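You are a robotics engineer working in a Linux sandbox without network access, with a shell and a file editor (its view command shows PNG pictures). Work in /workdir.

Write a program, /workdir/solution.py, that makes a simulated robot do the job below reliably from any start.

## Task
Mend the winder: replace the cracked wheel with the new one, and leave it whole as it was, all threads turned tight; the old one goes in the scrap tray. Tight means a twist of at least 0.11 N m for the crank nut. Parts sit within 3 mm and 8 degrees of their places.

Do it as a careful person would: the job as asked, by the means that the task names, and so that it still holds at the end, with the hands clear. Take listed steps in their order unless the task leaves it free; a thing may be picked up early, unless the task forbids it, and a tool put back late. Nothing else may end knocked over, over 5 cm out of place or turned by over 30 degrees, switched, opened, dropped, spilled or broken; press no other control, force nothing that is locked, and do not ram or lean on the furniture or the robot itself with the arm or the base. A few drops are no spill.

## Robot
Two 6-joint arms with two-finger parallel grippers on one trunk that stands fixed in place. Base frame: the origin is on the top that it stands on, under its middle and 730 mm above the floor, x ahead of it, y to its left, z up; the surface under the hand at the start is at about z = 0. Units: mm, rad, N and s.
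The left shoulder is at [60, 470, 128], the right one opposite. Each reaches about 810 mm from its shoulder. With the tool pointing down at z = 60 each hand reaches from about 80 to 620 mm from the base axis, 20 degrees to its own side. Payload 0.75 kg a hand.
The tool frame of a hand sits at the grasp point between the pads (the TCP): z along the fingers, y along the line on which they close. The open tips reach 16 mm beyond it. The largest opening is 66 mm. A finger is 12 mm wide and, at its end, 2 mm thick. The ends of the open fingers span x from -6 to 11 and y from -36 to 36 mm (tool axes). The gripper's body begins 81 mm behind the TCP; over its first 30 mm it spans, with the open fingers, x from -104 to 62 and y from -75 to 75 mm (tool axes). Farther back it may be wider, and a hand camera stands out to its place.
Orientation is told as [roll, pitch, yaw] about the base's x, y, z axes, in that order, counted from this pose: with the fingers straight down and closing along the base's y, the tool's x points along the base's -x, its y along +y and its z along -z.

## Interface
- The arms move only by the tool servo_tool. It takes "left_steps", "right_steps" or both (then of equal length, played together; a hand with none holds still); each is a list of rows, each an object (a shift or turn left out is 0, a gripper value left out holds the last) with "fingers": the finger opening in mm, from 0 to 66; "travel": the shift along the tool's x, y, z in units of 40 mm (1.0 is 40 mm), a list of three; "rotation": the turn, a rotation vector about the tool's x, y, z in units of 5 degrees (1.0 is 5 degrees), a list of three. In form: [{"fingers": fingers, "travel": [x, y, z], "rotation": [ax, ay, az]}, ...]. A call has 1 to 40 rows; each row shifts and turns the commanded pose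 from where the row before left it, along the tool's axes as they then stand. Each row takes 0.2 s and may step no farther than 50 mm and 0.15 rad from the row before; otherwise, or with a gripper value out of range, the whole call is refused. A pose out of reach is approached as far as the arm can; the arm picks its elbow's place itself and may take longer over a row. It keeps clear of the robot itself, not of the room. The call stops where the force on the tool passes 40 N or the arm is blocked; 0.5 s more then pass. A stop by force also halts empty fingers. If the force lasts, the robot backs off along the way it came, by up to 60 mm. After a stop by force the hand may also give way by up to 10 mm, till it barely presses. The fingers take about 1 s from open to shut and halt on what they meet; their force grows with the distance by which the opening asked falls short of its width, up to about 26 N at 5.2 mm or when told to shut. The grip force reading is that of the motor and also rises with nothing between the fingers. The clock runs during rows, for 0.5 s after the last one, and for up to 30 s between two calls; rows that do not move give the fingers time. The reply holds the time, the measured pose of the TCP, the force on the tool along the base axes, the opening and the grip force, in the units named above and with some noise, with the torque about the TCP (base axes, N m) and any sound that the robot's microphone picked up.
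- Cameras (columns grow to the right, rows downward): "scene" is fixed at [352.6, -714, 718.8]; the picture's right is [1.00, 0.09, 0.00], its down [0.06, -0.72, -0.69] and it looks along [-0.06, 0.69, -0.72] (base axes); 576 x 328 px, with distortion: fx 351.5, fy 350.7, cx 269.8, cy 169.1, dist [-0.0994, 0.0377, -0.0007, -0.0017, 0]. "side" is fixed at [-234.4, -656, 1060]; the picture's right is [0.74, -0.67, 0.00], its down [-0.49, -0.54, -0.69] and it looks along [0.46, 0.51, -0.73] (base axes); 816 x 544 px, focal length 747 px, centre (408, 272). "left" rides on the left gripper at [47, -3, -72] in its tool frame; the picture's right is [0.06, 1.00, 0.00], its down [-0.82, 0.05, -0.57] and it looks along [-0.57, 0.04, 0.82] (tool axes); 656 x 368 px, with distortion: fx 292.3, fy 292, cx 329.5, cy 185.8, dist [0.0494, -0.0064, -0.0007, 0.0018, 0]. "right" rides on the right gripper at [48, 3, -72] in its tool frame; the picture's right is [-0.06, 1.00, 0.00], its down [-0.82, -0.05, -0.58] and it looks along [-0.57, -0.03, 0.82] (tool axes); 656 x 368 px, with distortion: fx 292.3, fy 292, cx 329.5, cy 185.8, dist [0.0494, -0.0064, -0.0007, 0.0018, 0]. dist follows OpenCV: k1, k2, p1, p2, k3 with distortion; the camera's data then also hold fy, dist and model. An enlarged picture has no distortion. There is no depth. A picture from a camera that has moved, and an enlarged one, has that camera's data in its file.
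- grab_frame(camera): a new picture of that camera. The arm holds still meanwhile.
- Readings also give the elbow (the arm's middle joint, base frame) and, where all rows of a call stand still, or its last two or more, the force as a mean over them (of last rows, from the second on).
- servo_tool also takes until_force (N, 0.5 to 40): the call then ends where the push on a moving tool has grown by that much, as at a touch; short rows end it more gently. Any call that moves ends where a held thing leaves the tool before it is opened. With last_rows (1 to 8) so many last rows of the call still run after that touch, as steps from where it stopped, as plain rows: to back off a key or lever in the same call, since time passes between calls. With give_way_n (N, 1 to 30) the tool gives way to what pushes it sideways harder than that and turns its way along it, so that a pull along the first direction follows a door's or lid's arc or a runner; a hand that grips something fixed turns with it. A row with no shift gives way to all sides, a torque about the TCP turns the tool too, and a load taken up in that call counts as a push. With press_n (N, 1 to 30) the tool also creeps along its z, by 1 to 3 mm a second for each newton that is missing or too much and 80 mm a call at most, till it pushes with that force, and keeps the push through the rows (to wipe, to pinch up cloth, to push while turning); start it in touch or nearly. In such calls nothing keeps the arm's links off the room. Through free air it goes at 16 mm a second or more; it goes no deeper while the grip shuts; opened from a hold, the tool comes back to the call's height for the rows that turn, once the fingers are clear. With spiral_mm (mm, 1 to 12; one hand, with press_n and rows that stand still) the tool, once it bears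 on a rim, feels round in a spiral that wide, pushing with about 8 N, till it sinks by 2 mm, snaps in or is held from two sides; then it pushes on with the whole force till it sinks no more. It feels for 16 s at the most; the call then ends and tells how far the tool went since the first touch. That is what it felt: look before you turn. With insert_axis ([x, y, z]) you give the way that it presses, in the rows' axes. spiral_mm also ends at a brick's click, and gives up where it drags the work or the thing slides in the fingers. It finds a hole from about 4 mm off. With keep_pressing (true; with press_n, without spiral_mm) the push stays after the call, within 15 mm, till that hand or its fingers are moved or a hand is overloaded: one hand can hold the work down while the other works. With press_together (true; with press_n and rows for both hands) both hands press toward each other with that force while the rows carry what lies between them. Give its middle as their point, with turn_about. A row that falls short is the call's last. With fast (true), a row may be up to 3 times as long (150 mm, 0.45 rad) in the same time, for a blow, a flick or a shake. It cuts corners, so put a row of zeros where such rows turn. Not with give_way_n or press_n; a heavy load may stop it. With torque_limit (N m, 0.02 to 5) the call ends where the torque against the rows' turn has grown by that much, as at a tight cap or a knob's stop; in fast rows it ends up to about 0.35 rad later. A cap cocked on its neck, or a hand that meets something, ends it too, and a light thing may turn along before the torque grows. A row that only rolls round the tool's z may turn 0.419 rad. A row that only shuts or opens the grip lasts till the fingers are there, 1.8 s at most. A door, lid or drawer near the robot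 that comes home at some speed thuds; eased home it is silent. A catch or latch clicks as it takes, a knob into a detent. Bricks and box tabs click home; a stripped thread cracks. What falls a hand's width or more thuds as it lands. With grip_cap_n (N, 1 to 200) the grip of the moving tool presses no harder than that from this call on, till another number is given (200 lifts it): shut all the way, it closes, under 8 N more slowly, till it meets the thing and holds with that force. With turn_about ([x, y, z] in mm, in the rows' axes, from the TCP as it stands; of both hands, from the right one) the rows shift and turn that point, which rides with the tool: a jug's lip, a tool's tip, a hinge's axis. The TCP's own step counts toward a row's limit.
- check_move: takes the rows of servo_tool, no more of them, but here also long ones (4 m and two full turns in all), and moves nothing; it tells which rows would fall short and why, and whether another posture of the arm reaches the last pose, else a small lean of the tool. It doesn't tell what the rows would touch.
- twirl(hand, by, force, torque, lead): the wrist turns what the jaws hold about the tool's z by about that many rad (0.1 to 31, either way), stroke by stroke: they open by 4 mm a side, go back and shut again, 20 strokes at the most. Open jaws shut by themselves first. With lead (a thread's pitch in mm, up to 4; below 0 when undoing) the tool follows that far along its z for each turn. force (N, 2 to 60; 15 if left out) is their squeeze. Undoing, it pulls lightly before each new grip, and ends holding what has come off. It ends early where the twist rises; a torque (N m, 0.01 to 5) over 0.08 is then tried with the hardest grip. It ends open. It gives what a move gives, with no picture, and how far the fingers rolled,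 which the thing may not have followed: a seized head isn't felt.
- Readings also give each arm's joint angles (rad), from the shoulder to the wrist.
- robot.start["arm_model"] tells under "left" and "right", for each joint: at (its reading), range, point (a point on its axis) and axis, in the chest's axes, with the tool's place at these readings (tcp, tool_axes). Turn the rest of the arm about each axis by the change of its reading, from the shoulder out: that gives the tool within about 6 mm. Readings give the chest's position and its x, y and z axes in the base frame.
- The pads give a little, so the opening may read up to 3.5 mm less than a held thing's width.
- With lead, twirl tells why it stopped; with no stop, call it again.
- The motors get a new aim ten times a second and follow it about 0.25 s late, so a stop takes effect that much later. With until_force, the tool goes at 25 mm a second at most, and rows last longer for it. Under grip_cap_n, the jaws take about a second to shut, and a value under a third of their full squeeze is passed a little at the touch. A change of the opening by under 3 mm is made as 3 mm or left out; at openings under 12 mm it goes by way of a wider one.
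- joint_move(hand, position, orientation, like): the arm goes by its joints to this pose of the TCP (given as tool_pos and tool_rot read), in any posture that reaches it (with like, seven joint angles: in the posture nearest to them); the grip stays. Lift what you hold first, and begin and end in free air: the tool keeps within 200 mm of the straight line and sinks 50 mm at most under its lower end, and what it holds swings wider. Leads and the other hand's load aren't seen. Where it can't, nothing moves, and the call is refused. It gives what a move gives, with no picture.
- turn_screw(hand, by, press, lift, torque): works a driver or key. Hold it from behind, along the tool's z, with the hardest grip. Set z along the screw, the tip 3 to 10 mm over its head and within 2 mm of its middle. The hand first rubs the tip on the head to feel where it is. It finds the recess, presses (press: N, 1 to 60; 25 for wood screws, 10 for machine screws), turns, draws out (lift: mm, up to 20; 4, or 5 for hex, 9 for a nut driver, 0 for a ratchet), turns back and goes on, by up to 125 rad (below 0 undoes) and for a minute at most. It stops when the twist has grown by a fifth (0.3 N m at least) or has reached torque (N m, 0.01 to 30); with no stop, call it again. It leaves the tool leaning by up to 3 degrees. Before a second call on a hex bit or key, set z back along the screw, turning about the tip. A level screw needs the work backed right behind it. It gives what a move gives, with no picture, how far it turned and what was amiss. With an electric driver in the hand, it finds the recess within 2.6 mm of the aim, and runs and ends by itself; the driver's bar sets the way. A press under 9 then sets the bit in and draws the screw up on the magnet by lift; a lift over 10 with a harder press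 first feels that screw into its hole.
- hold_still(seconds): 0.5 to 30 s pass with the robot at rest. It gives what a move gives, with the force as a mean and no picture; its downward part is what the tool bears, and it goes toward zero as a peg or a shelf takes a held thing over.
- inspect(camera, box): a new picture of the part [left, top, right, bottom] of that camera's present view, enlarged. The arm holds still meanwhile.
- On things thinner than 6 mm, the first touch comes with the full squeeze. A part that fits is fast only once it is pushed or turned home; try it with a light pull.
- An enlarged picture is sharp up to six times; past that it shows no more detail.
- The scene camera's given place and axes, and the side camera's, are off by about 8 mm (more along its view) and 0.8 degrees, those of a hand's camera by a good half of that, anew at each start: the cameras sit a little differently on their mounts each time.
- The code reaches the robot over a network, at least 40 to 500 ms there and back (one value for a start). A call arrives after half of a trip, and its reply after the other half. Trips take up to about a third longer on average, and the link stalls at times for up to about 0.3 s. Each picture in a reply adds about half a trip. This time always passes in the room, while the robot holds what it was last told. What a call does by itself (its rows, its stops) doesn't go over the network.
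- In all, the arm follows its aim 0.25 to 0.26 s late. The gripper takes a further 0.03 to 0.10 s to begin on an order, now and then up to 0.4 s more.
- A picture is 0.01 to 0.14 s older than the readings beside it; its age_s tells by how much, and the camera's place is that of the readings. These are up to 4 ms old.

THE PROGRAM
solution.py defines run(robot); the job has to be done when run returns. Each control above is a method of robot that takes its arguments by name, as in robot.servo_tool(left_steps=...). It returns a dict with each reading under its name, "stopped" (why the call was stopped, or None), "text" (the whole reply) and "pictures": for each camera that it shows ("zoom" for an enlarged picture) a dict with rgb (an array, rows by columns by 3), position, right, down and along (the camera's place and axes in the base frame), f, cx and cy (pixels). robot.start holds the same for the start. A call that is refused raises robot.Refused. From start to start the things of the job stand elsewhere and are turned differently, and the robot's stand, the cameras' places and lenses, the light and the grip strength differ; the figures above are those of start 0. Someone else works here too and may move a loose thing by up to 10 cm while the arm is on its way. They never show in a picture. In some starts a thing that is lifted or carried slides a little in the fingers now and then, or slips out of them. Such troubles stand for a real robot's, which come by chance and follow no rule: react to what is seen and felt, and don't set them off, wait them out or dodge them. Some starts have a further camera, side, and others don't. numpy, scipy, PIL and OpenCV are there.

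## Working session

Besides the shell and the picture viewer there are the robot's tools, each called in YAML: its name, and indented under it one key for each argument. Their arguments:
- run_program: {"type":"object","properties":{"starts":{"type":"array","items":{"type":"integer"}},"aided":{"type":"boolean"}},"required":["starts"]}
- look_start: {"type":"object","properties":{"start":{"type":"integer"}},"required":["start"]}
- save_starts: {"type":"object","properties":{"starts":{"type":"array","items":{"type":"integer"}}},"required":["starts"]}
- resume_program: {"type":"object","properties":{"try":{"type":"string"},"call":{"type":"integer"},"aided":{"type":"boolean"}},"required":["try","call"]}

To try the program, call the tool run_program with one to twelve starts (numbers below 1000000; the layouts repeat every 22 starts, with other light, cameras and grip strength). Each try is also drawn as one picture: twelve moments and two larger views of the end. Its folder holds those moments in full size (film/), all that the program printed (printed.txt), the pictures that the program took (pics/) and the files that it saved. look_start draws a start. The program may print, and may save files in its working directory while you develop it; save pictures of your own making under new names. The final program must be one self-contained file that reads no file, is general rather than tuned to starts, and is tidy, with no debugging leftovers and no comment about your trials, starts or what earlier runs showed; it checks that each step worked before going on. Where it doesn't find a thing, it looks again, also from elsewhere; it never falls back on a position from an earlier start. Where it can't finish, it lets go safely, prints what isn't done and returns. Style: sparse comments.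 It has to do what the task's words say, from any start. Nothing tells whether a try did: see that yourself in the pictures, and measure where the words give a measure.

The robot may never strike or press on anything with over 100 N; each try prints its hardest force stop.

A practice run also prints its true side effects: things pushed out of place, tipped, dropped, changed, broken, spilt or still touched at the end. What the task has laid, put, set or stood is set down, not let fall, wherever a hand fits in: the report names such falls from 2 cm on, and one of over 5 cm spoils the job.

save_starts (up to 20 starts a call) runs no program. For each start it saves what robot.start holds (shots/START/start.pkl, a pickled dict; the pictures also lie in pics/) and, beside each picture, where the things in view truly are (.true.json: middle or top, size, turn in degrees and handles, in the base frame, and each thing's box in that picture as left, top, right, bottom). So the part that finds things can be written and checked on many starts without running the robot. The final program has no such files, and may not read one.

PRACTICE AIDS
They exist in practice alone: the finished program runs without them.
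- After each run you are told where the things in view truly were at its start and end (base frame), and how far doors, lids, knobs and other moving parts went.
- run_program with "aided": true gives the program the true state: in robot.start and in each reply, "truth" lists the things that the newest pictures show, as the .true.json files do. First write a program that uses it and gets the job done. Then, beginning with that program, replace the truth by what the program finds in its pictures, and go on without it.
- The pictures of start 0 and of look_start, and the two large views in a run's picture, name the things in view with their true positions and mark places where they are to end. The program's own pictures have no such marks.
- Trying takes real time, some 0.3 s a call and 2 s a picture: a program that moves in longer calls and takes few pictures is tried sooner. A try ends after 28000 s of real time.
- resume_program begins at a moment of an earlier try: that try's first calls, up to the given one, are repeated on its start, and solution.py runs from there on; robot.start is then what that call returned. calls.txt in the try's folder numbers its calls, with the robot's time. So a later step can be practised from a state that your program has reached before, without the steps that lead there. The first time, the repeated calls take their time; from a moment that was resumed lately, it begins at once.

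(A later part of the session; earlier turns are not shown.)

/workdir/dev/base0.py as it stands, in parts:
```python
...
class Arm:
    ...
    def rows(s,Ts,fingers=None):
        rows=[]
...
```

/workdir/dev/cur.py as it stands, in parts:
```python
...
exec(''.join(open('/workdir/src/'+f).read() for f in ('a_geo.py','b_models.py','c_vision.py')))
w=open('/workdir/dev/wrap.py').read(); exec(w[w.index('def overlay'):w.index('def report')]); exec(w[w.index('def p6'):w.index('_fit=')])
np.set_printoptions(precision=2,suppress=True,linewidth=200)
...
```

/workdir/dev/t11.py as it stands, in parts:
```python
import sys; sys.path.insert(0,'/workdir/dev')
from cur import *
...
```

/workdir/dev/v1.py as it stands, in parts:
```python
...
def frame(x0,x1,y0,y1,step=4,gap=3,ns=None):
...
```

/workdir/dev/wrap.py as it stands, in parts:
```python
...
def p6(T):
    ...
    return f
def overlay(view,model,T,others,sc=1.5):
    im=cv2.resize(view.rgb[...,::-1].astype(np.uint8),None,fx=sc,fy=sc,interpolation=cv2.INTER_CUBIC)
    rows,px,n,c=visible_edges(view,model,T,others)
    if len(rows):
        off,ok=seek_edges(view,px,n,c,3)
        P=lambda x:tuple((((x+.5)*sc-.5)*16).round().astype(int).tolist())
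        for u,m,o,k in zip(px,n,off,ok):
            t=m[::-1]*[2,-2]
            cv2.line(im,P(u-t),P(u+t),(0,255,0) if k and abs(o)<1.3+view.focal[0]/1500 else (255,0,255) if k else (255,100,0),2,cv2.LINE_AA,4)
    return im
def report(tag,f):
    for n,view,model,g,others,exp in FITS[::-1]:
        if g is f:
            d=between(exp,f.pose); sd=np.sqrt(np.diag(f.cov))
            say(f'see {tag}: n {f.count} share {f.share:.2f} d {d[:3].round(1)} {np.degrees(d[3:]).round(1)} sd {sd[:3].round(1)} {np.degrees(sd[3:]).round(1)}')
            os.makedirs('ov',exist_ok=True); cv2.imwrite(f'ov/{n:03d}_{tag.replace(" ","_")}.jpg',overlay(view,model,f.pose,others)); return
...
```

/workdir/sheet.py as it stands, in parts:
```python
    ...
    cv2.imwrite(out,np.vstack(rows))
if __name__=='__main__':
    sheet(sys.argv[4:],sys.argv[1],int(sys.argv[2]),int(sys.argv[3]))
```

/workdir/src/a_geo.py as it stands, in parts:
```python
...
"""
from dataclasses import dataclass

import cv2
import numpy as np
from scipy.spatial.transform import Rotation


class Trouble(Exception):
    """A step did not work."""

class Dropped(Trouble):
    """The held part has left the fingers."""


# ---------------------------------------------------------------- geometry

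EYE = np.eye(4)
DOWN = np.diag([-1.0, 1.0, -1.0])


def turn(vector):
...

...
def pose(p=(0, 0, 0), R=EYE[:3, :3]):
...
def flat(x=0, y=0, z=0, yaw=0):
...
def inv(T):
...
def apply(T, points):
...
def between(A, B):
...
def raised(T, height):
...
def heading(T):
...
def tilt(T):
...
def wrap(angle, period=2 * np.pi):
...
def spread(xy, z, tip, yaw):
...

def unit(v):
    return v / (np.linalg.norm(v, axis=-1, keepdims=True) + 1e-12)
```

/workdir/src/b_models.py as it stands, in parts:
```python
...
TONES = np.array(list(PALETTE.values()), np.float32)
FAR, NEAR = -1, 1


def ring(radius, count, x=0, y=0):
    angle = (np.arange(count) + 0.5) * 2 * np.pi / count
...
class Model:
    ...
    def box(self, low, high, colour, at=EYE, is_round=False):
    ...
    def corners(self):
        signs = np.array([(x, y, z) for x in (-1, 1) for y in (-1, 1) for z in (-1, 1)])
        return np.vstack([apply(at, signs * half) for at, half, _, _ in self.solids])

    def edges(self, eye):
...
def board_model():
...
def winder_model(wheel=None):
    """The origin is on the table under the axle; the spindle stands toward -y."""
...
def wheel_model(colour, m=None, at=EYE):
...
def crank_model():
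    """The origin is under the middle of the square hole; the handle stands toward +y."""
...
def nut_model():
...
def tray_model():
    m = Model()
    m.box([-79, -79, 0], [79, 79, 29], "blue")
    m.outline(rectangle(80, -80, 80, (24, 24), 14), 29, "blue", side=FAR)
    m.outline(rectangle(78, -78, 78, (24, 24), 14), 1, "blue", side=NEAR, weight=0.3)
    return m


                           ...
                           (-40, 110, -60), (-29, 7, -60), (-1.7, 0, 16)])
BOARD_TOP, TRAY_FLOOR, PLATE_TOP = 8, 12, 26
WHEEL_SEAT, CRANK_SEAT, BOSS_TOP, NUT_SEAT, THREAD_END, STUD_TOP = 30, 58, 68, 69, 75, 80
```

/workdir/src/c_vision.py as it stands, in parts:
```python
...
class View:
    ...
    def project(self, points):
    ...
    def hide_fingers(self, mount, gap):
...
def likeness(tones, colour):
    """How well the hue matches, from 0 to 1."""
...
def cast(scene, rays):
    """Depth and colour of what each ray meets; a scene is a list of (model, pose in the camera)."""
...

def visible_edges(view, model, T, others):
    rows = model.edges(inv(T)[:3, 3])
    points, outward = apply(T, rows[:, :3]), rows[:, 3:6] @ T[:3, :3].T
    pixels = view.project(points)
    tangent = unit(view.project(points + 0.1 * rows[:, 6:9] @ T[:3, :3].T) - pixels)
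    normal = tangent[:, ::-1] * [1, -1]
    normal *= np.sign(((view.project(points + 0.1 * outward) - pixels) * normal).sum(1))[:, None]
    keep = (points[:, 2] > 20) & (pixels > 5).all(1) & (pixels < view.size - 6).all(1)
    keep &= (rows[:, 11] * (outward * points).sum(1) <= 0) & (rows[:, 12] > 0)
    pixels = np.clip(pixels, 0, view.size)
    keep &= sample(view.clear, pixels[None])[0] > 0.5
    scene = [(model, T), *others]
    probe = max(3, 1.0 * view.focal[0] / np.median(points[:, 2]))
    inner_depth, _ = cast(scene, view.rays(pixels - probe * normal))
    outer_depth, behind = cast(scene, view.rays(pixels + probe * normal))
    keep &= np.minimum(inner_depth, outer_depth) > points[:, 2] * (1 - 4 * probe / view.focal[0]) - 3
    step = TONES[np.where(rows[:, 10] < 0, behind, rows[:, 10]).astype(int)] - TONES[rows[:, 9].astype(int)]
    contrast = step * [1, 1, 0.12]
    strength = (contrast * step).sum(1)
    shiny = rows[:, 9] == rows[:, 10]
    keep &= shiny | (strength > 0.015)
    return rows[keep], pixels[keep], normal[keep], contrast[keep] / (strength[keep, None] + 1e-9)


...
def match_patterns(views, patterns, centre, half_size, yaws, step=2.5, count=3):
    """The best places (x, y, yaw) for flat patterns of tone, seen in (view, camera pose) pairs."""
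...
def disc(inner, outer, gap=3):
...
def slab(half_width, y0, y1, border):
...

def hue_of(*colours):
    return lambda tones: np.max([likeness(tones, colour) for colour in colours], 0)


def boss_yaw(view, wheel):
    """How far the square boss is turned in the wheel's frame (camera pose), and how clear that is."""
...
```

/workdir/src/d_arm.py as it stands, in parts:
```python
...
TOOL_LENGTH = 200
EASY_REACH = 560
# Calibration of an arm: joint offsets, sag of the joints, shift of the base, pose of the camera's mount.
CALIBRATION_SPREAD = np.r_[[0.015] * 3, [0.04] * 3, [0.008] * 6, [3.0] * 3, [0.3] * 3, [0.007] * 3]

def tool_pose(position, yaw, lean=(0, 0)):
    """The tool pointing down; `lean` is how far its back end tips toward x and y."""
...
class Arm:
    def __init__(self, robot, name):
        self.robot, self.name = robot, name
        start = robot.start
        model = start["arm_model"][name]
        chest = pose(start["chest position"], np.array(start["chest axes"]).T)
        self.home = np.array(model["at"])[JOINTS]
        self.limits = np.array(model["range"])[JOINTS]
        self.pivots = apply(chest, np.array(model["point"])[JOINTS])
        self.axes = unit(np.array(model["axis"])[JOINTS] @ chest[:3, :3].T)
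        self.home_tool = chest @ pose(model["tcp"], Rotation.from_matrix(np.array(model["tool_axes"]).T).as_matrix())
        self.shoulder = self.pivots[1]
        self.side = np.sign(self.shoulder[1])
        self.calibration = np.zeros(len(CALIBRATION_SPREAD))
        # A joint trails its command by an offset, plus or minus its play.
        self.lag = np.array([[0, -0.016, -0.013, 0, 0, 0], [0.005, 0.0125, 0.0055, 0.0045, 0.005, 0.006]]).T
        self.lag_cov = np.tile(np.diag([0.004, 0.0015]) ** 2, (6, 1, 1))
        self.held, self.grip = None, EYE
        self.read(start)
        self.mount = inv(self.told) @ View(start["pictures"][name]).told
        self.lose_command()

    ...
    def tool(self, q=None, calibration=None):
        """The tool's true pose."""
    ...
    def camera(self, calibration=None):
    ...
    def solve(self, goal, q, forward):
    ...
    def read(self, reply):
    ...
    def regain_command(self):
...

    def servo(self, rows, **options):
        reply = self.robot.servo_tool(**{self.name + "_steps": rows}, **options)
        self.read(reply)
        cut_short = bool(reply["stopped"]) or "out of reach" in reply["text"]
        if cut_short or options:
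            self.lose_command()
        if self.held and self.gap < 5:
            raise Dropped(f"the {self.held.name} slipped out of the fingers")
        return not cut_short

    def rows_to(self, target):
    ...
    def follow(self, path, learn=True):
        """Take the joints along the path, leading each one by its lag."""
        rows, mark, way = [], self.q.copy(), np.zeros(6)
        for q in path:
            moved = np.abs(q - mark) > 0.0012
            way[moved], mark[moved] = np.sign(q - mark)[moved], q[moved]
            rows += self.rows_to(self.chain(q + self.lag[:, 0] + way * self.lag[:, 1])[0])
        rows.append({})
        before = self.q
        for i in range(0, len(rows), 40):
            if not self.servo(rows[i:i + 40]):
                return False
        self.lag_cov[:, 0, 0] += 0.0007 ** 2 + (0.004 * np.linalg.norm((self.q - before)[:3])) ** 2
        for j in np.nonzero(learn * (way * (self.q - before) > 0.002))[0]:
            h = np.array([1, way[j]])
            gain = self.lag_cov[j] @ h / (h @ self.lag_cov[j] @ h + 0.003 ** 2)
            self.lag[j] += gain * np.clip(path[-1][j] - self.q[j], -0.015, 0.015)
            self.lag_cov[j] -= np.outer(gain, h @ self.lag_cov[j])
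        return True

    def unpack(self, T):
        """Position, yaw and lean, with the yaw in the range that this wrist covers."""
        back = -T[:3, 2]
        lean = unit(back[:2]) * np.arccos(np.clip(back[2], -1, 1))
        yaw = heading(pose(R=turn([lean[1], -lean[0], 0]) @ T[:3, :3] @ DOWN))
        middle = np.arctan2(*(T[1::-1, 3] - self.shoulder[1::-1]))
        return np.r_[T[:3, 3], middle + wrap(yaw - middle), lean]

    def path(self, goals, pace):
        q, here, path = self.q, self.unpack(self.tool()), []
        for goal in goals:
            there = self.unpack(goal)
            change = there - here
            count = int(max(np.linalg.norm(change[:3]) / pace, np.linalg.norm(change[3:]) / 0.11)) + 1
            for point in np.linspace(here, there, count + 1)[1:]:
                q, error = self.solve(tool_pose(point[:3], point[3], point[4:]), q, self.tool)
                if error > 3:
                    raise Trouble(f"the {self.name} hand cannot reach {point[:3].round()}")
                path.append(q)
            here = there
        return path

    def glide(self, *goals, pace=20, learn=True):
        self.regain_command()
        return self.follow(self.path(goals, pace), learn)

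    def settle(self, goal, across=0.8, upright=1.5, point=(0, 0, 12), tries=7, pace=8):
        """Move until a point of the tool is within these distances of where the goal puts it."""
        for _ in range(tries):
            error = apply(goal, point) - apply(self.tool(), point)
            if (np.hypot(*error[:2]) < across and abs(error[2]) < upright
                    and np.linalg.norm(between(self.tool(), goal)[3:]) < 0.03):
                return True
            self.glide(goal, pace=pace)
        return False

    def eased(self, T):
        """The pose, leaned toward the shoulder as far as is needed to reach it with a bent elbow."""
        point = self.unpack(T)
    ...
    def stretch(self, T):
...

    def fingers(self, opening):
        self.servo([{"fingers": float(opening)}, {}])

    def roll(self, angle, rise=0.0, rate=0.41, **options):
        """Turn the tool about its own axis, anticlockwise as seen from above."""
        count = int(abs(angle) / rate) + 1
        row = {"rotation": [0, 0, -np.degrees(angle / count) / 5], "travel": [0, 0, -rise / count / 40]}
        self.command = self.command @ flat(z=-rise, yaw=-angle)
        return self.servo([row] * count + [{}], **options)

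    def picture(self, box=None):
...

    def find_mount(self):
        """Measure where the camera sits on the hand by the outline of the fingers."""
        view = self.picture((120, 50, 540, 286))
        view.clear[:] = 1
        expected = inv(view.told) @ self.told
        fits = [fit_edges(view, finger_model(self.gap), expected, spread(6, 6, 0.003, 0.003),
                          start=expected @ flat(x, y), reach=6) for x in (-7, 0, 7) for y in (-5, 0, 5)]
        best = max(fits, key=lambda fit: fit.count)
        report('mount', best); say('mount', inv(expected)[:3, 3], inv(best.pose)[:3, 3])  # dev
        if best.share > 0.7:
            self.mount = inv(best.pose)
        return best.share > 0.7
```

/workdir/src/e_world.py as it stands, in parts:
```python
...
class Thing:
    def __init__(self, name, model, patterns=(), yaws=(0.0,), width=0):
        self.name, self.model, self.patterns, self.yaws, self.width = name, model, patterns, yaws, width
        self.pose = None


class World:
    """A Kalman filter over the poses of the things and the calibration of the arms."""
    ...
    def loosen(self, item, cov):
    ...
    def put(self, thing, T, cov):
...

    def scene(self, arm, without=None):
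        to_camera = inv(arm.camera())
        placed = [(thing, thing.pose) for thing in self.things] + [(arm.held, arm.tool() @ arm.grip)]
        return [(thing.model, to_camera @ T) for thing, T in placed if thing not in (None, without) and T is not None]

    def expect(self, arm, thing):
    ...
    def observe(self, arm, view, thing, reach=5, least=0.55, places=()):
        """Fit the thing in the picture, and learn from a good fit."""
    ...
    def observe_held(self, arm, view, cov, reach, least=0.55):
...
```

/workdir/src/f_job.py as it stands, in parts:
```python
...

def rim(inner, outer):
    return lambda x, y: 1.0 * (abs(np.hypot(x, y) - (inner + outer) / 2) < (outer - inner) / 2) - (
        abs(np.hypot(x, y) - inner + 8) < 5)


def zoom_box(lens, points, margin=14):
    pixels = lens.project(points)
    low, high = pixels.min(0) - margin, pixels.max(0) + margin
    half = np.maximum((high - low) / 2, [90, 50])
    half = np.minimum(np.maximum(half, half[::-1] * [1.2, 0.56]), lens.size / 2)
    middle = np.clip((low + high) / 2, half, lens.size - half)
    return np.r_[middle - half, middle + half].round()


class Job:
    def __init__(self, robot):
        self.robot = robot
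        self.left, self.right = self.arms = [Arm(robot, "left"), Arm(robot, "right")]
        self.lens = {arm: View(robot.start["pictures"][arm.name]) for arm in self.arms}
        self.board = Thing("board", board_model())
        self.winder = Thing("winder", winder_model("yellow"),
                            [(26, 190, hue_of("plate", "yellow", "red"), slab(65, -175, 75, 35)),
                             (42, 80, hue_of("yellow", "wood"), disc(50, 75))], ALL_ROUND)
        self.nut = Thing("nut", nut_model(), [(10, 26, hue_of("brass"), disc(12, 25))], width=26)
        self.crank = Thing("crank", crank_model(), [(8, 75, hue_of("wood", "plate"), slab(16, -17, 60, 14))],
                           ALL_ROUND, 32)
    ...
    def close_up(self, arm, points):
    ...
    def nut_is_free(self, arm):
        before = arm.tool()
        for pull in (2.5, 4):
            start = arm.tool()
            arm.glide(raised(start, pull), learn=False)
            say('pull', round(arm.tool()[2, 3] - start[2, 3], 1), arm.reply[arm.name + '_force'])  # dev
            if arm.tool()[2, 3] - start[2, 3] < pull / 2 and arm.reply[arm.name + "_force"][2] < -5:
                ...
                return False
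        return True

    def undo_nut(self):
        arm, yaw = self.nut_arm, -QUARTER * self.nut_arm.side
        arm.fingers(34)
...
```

View /workdir/pics/a.png

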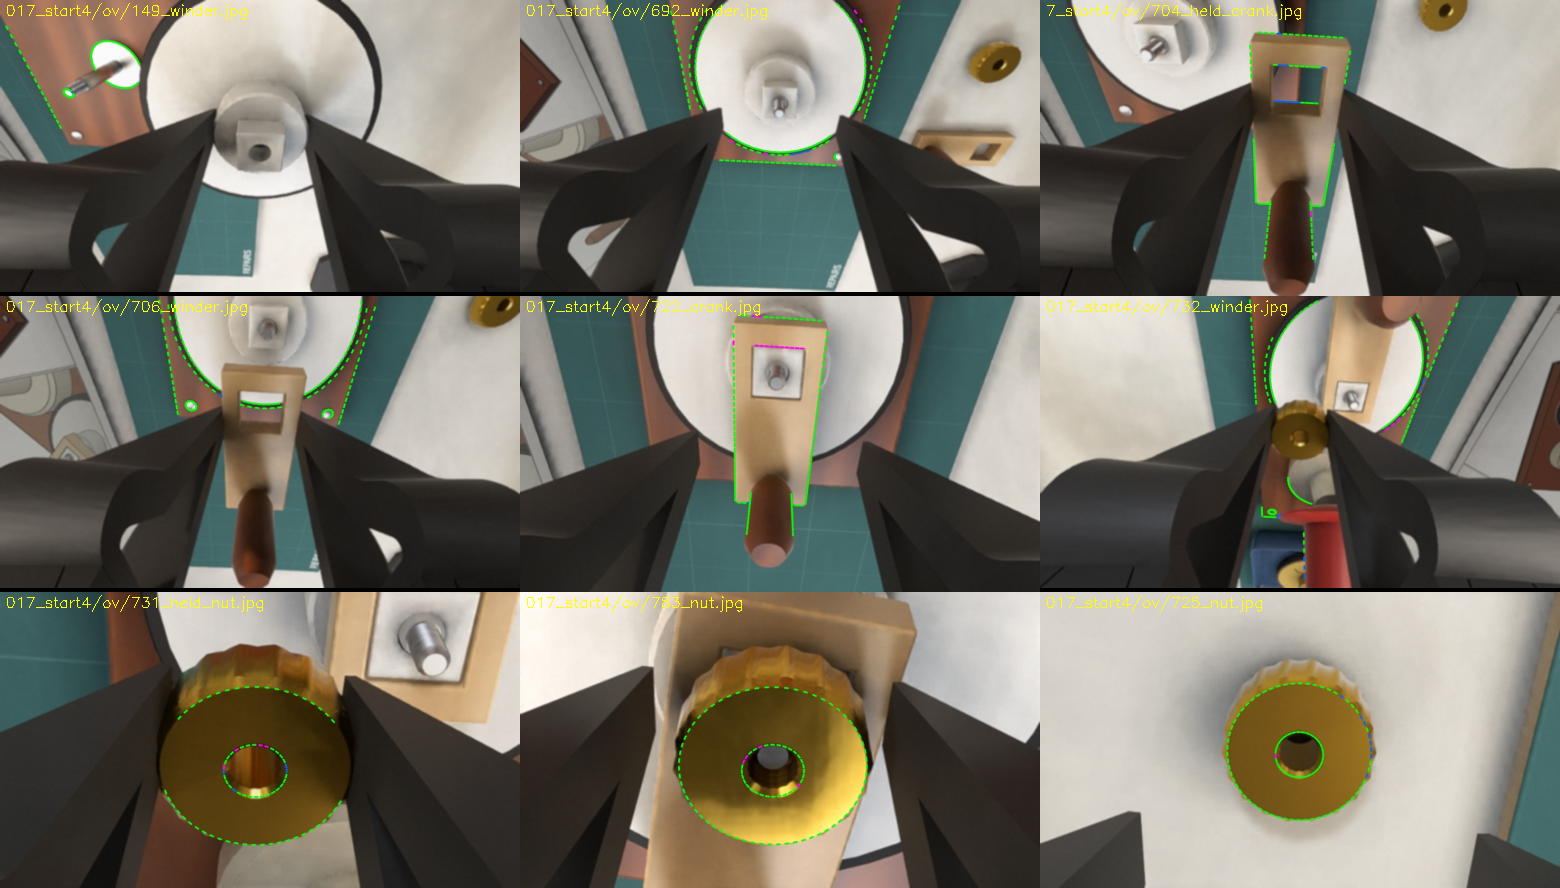

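```bash
cd /workdir && cp -r src src_v1 && python3 - <<'E'
p='src/a_geo.py'; s=open(p).read()
s=s.replace('''import numpy as np
from scipy.spatial''','''import numpy as np
from scipy.optimize import linprog
from scipy.spatial''')
s=s.replace('''

class Dropped(Trouble):
    """The held part has left the fingers."""
''','')
s=s.replace('''DOWN = np.diag([-1.0, 1.0, -1.0])
''','''DOWN = np.diag([-1.0, 1.0, -1.0])
QUARTER = np.pi / 2
''')
s=s.replace('''def unit(v):''','''def grid(*lines):
    return np.stack(np.meshgrid(*lines), -1).reshape(-1, len(lines))


def unit(v):''')
open(p,'w').write(s)

p='src/b_models.py'; s=open(p).read()
s=s.replace('''FAR, NEAR = -1, 1
''','''FAR, NEAR = -1, 1
BOARD_TOP, TRAY_FLOOR = 8, 12
WHEEL_SEAT, CRANK_SEAT, BOSS_TOP, NUT_SEAT, THREAD_END, STUD_TOP = 30, 58, 68, 69, 75, 80
''')
s=s[:s.index('BOARD_TOP, TRAY_FLOOR, PLATE_TOP')]+'''

def hand_points(gap):
    finger = np.array([(-2, 1, 15), (7, 1, 15), (-8, 2, 0), (11, 9, 0), (-14, 3, -19), (15, 18, -19),
                       (-28, 8, -55), (20, 35, -55)]) + [0, gap / 2, 0]
    return np.vstack([finger, finger * [1, -1, 1], grid(np.linspace(-104, 62, 9), np.linspace(-75, 75, 8), [-81, -111])])


'''
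s=s.replace('''        signs = np.array([(x, y, z) for x in (-1, 1) for y in (-1, 1) for z in (-1, 1)])
        return np.vstack([apply(at, signs * half) for at, half, _, _ in self.solids])
''','''        return np.vstack([apply(at, grid([-1, 1], [-1, 1], [-1, 1]) * half) for at, half, _, _ in self.solids])

    def distance(self, points):
        gaps = []
        for at, half, is_round, _ in self.solids:
            p = np.abs(apply(inv(at), points))
            if is_round:
                p = np.c_[np.hypot(p[:, 0], p[:, 1]), np.zeros(len(p)), p[:, 2]]
            gaps.append(np.linalg.norm(np.maximum(p - half, 0), axis=1))
        return np.min(gaps, 0)
''')
s=s.replace('''    m.box([-79, -79, 0], [79, 79, 29], "blue")
''','''    m.box([-79, -79, 0], [79, 79, TRAY_FLOOR - BOARD_TOP], "blue")
    for side in range(4):
        m.box([76, -79, 0], [79, 79, 29], "blue", flat(yaw=side * QUARTER))
''')
open(p,'w').write(s)

p='src/c_vision.py'; s=open(p).read()
s=s.replace('''def visible_edges(''','''def surface(scene, points):
    """The height of what lies uppermost at each (x, y); here the scene's poses are in the base frame."""
    far = 1e6
    to_eye = inv(pose((0, 0, far), DOWN))
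    rays = apply(to_eye, np.c_[points, np.zeros(len(points))]) / far
    return np.maximum(far - cast([(model, to_eye @ T) for model, T in scene], rays)[0], 0)


def visible_edges(''')
s=s.replace('''def hue_of(*colours):
    return lambda tones: np.max([likeness(tones, colour) for colour in colours], 0)
''','''def rim(inner, outer):
    return lambda x, y: 1.0 * (abs(np.hypot(x, y) - (inner + outer) / 2) < (outer - inner) / 2) - (
        abs(np.hypot(x, y) - inner + 8) < 5)


def hue_of(*colours):
    return lambda tones: np.max([likeness(tones, colour) for colour in colours], 0)


def darkness(tones):
    return np.clip(-tones[..., 2], 0, 1.5)


def brightness(tones):
    return likeness(tones, "white") * np.clip(1 + tones[..., 2], 0, 1)


def zoom_box(lens, points, margin=14):
    pixels = lens.project(points)
    low, high = pixels.min(0) - margin, pixels.max(0) + margin
    half = np.maximum((high - low) / 2, [90, 50])
    half = np.minimum(np.maximum(half, half[::-1] * [1.2, 0.56]), lens.size / 2)
    middle = np.clip((low + high) / 2, half, lens.size - half)
    return np.r_[middle - half, middle + half].round()
''')
open(p,'w').write(s)

p='src/d_arm.py'; s=open(p).read()
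s=s.replace('''EASY_REACH = 560
''','''EASY_REACH = 560
TRUNK_CLEARANCE = 195
''')
s=s.replace('''        self.mount = inv(self.told) @ View(start["pictures"][name]).told
''','''        self.lens = View(start["pictures"][name])
        self.mount = inv(self.told) @ self.lens.told
''')
s=s.replace('''        if self.held and self.gap < 5:
            raise Dropped(f"the {self.held.name} slipped out of the fingers")
        return not cut_short
''','''        if self.held and not self.holds(self.held):
            raise Trouble(f"the {self.held.name} slipped out of the fingers")
        if cut_short:
            raise Trouble(f"the {self.name} arm was stopped: {reply['stopped'] or 'out of reach'}")

    def holds(self, thing):
        return self.gap > thing.width - 8 and "left the tool" not in (self.reply["stopped"] or "")

    def push(self):
        """How hard the hand is being pushed up."""
        return self.reply[self.name + "_force"][2]

    def twist_felt(self):
        """The torque against a clockwise roll, the wrist's friction included."""
        return -np.dot(self.reply[self.name + "_torque"], self.told[:3, 2])
''')
s=s.replace('''    def servo(self, rows, **options):
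        reply = self.robot.servo_tool(**{self.name + "_steps": rows}, **options)''','''    def servo(self, rows):
        reply = self.robot.servo_tool(**{self.name + "_steps": rows})''')
s=s.replace("if cut_short or options:","if cut_short:")
s=s.replace('''            if not self.servo(rows[i:i + 40]):
                return False
''','''            self.servo(rows[i:i + 40])
''')
s=s.replace('''            self.lag_cov[j] -= np.outer(gain, h @ self.lag_cov[j])
        return True
''','''            self.lag_cov[j] -= np.outer(gain, h @ self.lag_cov[j])
''')
s=s.replace('''        middle = np.arctan2(*(T[1::-1, 3] - self.shoulder[1::-1]))
        return np.r_[T[:3, 3], middle + wrap(yaw - middle), lean]
''','''        middle = self.bearing(T)
        return np.r_[T[:3, 3], middle + wrap(yaw - middle), lean]

    def bearing(self, T):
        """The tool's yaw at this place when the wrist is not rolled."""
        return np.arctan2(*(T[1::-1, 3] - self.shoulder[1::-1]))
''')
s=s.replace('''            for point in np.linspace(here, there, count + 1)[1:]:
''','''            nearest = min(TRUNK_CLEARANCE, np.hypot(*here[:2]), np.hypot(*there[:2]))
            for point in np.linspace(here, there, count + 1)[1:]:
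                point[:2] *= max(1, nearest / np.hypot(*point[:2]))
''')
s=s.replace("        return self.follow(self.path(goals, pace), learn)","        self.follow(self.path(goals, pace), learn)")
s=s.replace('''                return True
            self.glide(goal, pace=pace)
        return False
''','''                return
            self.glide(goal, pace=pace)
        if np.linalg.norm(between(self.tool(), goal)[:3]) > 4 + across:
            raise Trouble(f"the {self.name} hand does not get to its place")
''')
s=s.replace('''    def fingers(self, opening):''','''    def strain(self, T):
        """Zero where the arm takes this pose with ease."""
        axis = apply(T, [[0, 0, -80], [0, 0, -TOOL_LENGTH]])
        return (max(self.stretch(T) - EASY_REACH, 0) + max(TRUNK_CLEARANCE - np.hypot(*axis.T[:2]).min(), 0)
                + 200 * max(abs(self.unpack(T)[3] - self.bearing(T)) - 2.7, 0))

    def fingers(self, opening):''')
s=s.replace('''    def roll(self, angle, rise=0.0, rate=0.41, **options):
        """Turn the tool about its own axis, anticlockwise as seen from above."""
        count = int(abs(angle) / rate) + 1
''','''    def roll(self, angle, rise=0.0, opening=None):
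        """Turn the tool about its own axis, anticlockwise as seen from above."""
        self.regain_command()
        count = int(abs(angle) / 0.41) + 1
''')
s=s.replace('''        return self.servo([row] * count + [{}], **options)
''','''        self.servo(([{"fingers": opening}] if opening else []) + [row] * count + [{}])
''')
s=s.replace('''    def find_mount(self):''','''    def close_up(self, points):
        return self.picture(zoom_box(self.lens, apply(inv(self.camera()), points)))

    def find_mount(self):''')
open(p,'w').write(s)

p='src/e_world.py'; s=open(p).read()
s=s.replace('''    def __init__(self, name, model, patterns=(), yaws=(0.0,), width=0):
        self.name, self.model, self.patterns, self.yaws, self.width = name, model, patterns, yaws, width
        self.pose = None
''','''    """`patterns` find it in a wide view; a part is gripped over `width`, with the fingertips at `pinch`."""

    def __init__(self, name, model, patterns=(), yaws=(0.0,), width=0, pinch=(0, 0, 0), seat=0):
        self.name, self.model, self.patterns, self.yaws = name, model, patterns, yaws
        self.width, self.pinch, self.seat = width, pinch, seat
        self.pose = None
        points = grid(*[np.arange(-60, 61, 5.0)] * 2)
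        points = np.c_[points, np.zeros(len(points))]
        self.sole = points[model.distance(points) < 0.6]

    def hold(self, yaw, lean=0.0):
        """The tool's pose in the part's frame; it leans about the line on which the fingers close."""
        return flat(*self.pinch, yaw) @ pose(R=DOWN @ turn([0, lean, 0])) @ flat(-2 * (self.width > 30), 0, -16)

    def corners(self):
        return apply(self.pose, self.model.corners())
''')
s=s.replace('''    def scene(self, arm''','''    def placed(self, without=None):
        return [(thing.model, thing.pose) for thing in self.things if thing.pose is not None and thing is not without]

    def scene(self, arm''')
s=s.replace('''        placed = [(thing, thing.pose) for thing in self.things] + [(arm.held, arm.tool() @ arm.grip)]
        return [(thing.model, to_camera @ T) for thing, T in placed if thing not in (None, without) and T is not None]
''','''        held = [] if arm.held in (None, without) else [(arm.held.model, arm.tool() @ arm.grip)]
        return [(model, to_camera @ T) for model, T in self.placed(without) + held]

    def room(self, points, without=None):
        return np.min([model.distance(apply(inv(T), points)) for model, T in self.placed(without)], 0)

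    def resting(self, thing, x, y, yaw):
        """The pose in which a part would lie here: on the lowest plane over what is under it."""
        points = apply(flat(x, y, 0, yaw), thing.sole)[:, :2]
        middle = points.mean(0)
        a, b, c = linprog([0, 0, 1], -np.c_[points - middle, np.ones(len(points))],
                          -surface(self.placed(thing), points), bounds=[(-0.6, 0.6)] * 2 + [(0, None)]).x
        return pose((x, y, c + np.dot([a, b], [x, y] - middle)), turn(np.arctan([b, -a, 0])) @ turn([0, 0, yaw]))
''')
open(p,'w').write(s)
E
rm src/f_job.py
cat > src/f_work.py <<'E'
# ---------------------------------------------------------------- looking, moving and handling

ALL_ROUND = np.radians(np.arange(-180, 180, 10))


def leeway(T, across=4):
    """How far a part that is thought to lie like this may differ."""
    on_level_ground = tilt(T) < 0.015 and T[2, 3] < TRAY_FLOOR + 3
    return spread(across, 1, 0.004, 0.1) if on_level_ground else spread(across, 2.5, 0.06, 0.1)


def levelled(T):
    return flat(*T[:3, 3], heading(T)) if tilt(T) < 0.06 else T


class Workplace:
    def __init__(self, robot):
        self.robot = robot
        self.left, self.right = self.arms = [Arm(robot, "left"), Arm(robot, "right")]
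        self.board = Thing("board", board_model())
        self.winder = Thing("winder", winder_model("yellow"),
                            [(26, 190, hue_of("plate", "yellow", "red"), slab(65, -175, 75, 35)),
                             (42, 80, hue_of("yellow", "wood"), disc(50, 75))], ALL_ROUND)
        self.tray = Thing("tray", tray_model(), [(20, 150, hue_of("blue"), slab(80, -80, 80, 25))],
                          np.radians(np.arange(-45, 45, 5)))
        self.nut = Thing("nut", nut_model(), [(10, 26, hue_of("brass"), disc(12, 25))],
                         width=26, pinch=(0, 0, 3.5), seat=THREAD_END)
        self.crank = Thing("crank", crank_model(), [(8, 75, hue_of("wood", "plate"), slab(16, -17, 60, 14))],
                           ALL_ROUND, 32, (0, 8, 2), CRANK_SEAT)
        wheel = dict(width=40, pinch=(0, 0, 15.5), seat=WHEEL_SEAT)
        self.old_wheel = Thing("cracked wheel", wheel_model("yellow"),
                               [(12, 76, hue_of("yellow"), disc(50, 75))], **wheel)
        self.new_wheel = Thing("new wheel", wheel_model("white"),
                               [(12, 76, brightness, disc(50, 75)), (10, 60, darkness, rim(50, 57))], **wheel)
        self.world = World(self.arms, [self.board, self.winder, self.tray, self.nut, self.crank,
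                                       self.old_wheel, self.new_wheel])
        self.mounted = [self.old_wheel, self.crank, self.nut]
        self.active = None

    # ------------------------------------------------------------ places and ways

    def on_winder(self, x=0, y=0, z=0, yaw=0):
        return flat(*self.winder.pose[:2, 3], 0, heading(self.winder.pose)) @ flat(x, y, z, yaw)

    def over_axle(self, z, yaw, x=0, y=0):
        return self.on_winder(x, y) @ tool_pose((0, 0, z), yaw)

    def off_axle(self, T):
        return np.linalg.norm(T[:2, 3] - self.winder.pose[:2, 3])

    def headroom(self, arm, a, b):
        """The height of the TCP at which the hand and its load clear all that stands between two points."""
        points = np.vstack([apply(T, model.corners()) for model, T in self.world.placed()])
        along = np.clip((points[:, :2] - a) @ (b - a) / ((b - a) @ (b - a) + 1e-9), 0, 1)
        near = np.linalg.norm(points[:, :2] - a - along[:, None] * (b - a), axis=1) < 75
        below = max(16, arm.grip[2, 3] if arm.held else 0)
        return max(points[near, 2].max(initial=0) + 15, 78) + below

    def clear_of(self, arm, T):
        return raised(T, max(self.headroom(arm, T[:2, 3], T[:2, 3]) - T[2, 3], 0))

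    def move(self, arm, goal):
        here = arm.tool()
        height = self.headroom(arm, here[:2, 3], goal[:2, 3])
        way = [arm.eased(raised(T, height - T[2, 3])) for T in (here, goal) if T[2, 3] < height - 3]
        if np.linalg.norm(here[:2, 3] - goal[:2, 3]) < 10 and abs(between(here, goal)[5]) < 0.2:
            way = []
        arm.glide(*way, goal, pace=22 if arm.held else 35)

    def rest(self, arm):
        self.move(arm, tool_pose((125, 290 * arm.side, 105), -QUARTER * arm.side))

    def travel(self, arm, goal):
        """One arm works at a time; the other waits at its own side."""
        if self.active not in (None, arm):
            self.rest(self.active)
        self.active = arm
        self.move(arm, goal)

    # ------------------------------------------------------------ looking

    def look(self, arm, thing, **options):
        view = arm.close_up(thing.corners()) if thing in (self.nut, self.crank) else arm.picture()
        return self.world.observe(arm, view, thing, **options)

    def winder_moved(self, before):
        for part in self.mounted:
            if part.pose is not None:
                part.pose = self.winder.pose @ inv(before) @ part.pose

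    def look_at_winder(self, arm, slide=2.0):
        self.world.loosen(self.winder, spread(slide, 0, 0, slide / 100))
        before = self.winder.pose
        if not self.look(arm, self.winder, reach=4 + 2 * slide):
            raise Trouble("the winder is not where it stood")
        self.winder_moved(before)

    def check_grip(self, arm, turn_doubt=0.03):
        for doubt in (1, 3):
            view = arm.close_up(apply(arm.tool() @ arm.grip, arm.held.model.corners()))
            if self.world.observe_held(arm, view, spread(1.5, 1.5, 0.04, turn_doubt) * doubt ** 2, 3.5 * doubt):
                return view
        raise Trouble(f"the {arm.held.name} is not held as it should be")

    def views(self, arm, thing, height):
        """Pictures round the thing's last place and then all over the arm's side, with the likely places in each."""
        spots = [thing.pose[:2, 3] + shift for shift in ((0, 0), (0, 90), (0, -90), (-90, 0), (60, 0))]
        for x, y in spots + list(grid([210, 360], np.array([0, 150, 300]) * arm.side)):
            spot = np.array([min(x, self.winder.pose[0, 3] + 70), y + 35 * arm.side])
            spot *= max(1, (TRUNK_CLEARANCE + 10) / np.linalg.norm(spot))
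            goal = arm.eased(self.clear_of(arm, tool_pose((*spot, height), -QUARTER * arm.side)))
            if arm.strain(goal) > 30 or spot[1] * arm.side < -120:
                continue
            self.travel(arm, goal)
            view = arm.picture()
            places = match_patterns([(view, arm.camera())], thing.patterns, (x, y), 170, thing.yaws)
            say('candidates', np.round(places, 2).tolist())  # dev
            yield view, [place[1:] for place in places if place[0] > 0.25]
        raise Trouble(f"the {thing.name} was not found")

    def find_fixture(self, arm, thing, doubt):
        """Find the winder or the tray, which stand level."""
        before = thing.pose
        self.world.loosen(thing, spread(doubt, 0, 0, doubt / 200))
        for view, places in self.views(arm, thing, 220 if thing is self.winder else 175):
            for x, y, yaw in places[:1]:
                if thing is self.tray:
                    yaw = heading(before) + wrap(yaw - heading(before), QUARTER)
                place = flat(x, y, before[2, 3], yaw)
                if np.linalg.norm(place[:2, 3] - before[:2, 3]) > 50:
                    self.world.put(thing, place, spread(20, 0.01, 1e-4, 0.12))
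                if self.world.observe(arm, view, thing, 22, 0.5, [place]):
                    if thing is self.winder:
                        self.winder_moved(before)
                    return
                thing.pose = before

    def find_part(self, arm, thing):
        last = thing.pose
        for view, places in self.views(arm, thing, 175):
            eye, height = arm.camera()[:3, 3], thing.patterns[0][0]
            guesses = []
            for x, y, yaw in places:
                seen, z = np.array([x, y]), 0
                for _ in range(3):
                    spot = seen + (eye[:2] - seen) * z / (eye[2] - height)
                    z = np.median(surface(self.world.placed(thing), apply(flat(*spot, 0, yaw), thing.sole)[:, :2]))
                lying = self.world.resting(thing, *spot, yaw)
                guesses += [lying] + ([flat(*spot, z, yaw)] if tilt(lying) > 0.01 else [])
                if self.off_axle(lying) < 25:
                    guesses.insert(0, flat(*self.winder.pose[:2, 3], thing.seat, yaw))
            for guess in guesses:
                self.world.put(thing, guess, leeway(guess, 8))
                small = thing in (self.nut, self.crank)
                if self.world.observe(arm, arm.close_up(thing.corners()) if small else view, thing, 10, 0.6):
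                    return
            thing.pose = last

    # ------------------------------------------------------------ handling

    def best_hold(self, arm, thing, holds, yaw):
        """The hold that leaves the hand most room, strains the arm least and is nearest to this yaw."""
        points = hand_points(thing.width + 16)

        def cost(hold):
            T = thing.pose @ hold
            crowding = np.maximum(10 - self.world.room(apply(T, points), thing), 0).sum()
            return crowding + arm.strain(T) + arm.strain(raised(T, 55)) + abs(arm.unpack(T)[3] - yaw) + 10 * tilt(hold)

        return min(holds, key=cost)

    def pick(self, arm, thing, holds, yaw, orient=None):
        """Take a part with one of these holds, looking at it again until it is right under the hand."""
        arm.fingers(thing.width + 16)
        for _ in range(5):
            before = levelled(thing.pose)
            hold = self.best_hold(arm, thing, holds, yaw)
            above = raised(before @ hold, 50)
            self.travel(arm, above)
            self.world.put(thing, thing.pose, leeway(thing.pose))
            if not self.look(arm, thing, reach=8, least=0.5):
                self.find_part(arm, thing)
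                continue
            if orient:
                orient(arm)
            goal = levelled(thing.pose) @ self.best_hold(arm, thing, holds, arm.unpack(above)[3])
            shift = between(above, raised(goal, 50))
            if np.linalg.norm(shift[:3]) < 12 and abs(shift[5]) < 0.8:
                break
        else:
            raise Trouble(f"the {thing.name} does not keep still")
        arm.settle(raised(goal, 18), 1.5, 3)
        arm.settle(goal, 1, 1)
        say('pick', between(goal, arm.tool()))  # dev
        arm.fingers(0)
        if abs(arm.gap - thing.width + 1.5) > 4:
            raise Trouble(f"the fingers missed the {thing.name}")
        self.carry(arm, thing, inv(arm.tool()) @ levelled(thing.pose))
        self.lift(arm)

    def carry(self, arm, thing, grip):
        arm.held, arm.grip, thing.pose = thing, grip, None
        arm.grip[1, 3] = 0
        arm.lag_cov[1:3, 0, 0] += 0.003 ** 2
        if thing in self.mounted:
            self.mounted.remove(thing)

    def lift(self, arm):
        """Straight up, and slowly, until the load is off the stud or the ground."""
        load = arm.tool() @ arm.grip
        rise = STUD_TOP + 12 - load[2, 3] if self.off_axle(load) < 15 else 20
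        if rise > 0:
            arm.glide(raised(arm.tool(), rise), pace=4.5, learn=False)

    def let_go(self, arm):
        thing, arm.held = arm.held, None
        self.world.put(thing, levelled(arm.tool() @ arm.grip), spread(2, 2, 0.03, 0.05))
        arm.fingers(thing.width + 13)
        arm.lag_cov[1:3, 0, 0] += 0.003 ** 2
        arm.glide(raised(arm.tool(), 50), pace=12)

    def height_over(self, arm, seat):
        return (arm.tool() @ arm.grip)[2, 3] - seat[2, 3]

    def set_down(self, arm, place):
        self.travel(arm, raised(place @ inv(arm.grip), 35))
        self.check_grip(arm)
        goal = place @ inv(arm.grip)
        arm.settle(raised(goal, 8), 3, 2.5)
        for depth in (1.5, 4):
            arm.glide(raised(goal, -depth), pace=3, learn=False)
            if self.height_over(arm, place) < 1 or arm.push() > 5:
                break
        say('set down', p6(arm.tool() @ arm.grip), arm.push())  # dev
        thing = arm.held
        self.let_go(arm)
        thing.pose = self.world.resting(thing, *thing.pose[:2, 3], heading(thing.pose))

    def park(self, arm, spots, other_arm=None):
        """Set the load down at the best of these spots: roomy, level, within reach and near the winder."""
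        thing, now = arm.held, arm.tool() @ arm.grip
        outline = thing.sole[::max(len(thing.sole) // 60, 1)]

        def place_at(spot):
            roll = wrap(arm.unpack(arm.tool())[3] - arm.bearing(flat(*spot)))
            place = flat(*spot, 0, heading(now) + np.clip(roll, -2.3, 2.3) - roll)
            heights = surface(self.world.placed(), apply(place, outline)[:, :2])
            return raised(place, heights.max()), np.ptp(heights)

        def cost(spot):
            place, uneven = place_at(spot)
            ground = apply(flat(*spot, 0, heading(place)), outline)
            crowding = max(25 - self.world.room(ground + [0, 0, 18], self.board).min(), 0)
            strain = sum(a.strain(tool_pose((*spot, 30), -QUARTER * a.side)) for a in (arm, other_arm) if a)
            return 3 * uneven + 5 * place[2, 3] + crowding + strain + 0.02 * self.off_axle(place)

        self.set_down(arm, place_at(min(spots, key=cost))[0])

    def put_aside(self, arm):
        self.park(arm, grid(np.arange(110, 250, 15), np.arange(150, 330, 20) * arm.side))

    def slip_on(self, arm, seat, entry, play):
        """Lower the held part onto its seat; where it catches, lift it and try a little to the side."""
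        for shift in np.vstack([np.zeros((2, 2)), ring(play, 5)[0], ring(2 * play, 6)[0]]):
            goal = seat @ flat(*shift) @ inv(arm.grip)
            arm.settle(raised(goal, entry + 3), play / 2, 1.5, arm.grip[:3, 3])
            height = self.height_over(arm, seat)
            for _ in range(15):
                wanted = max(height - (5 if entry - height < 10 else 9), -1.5)
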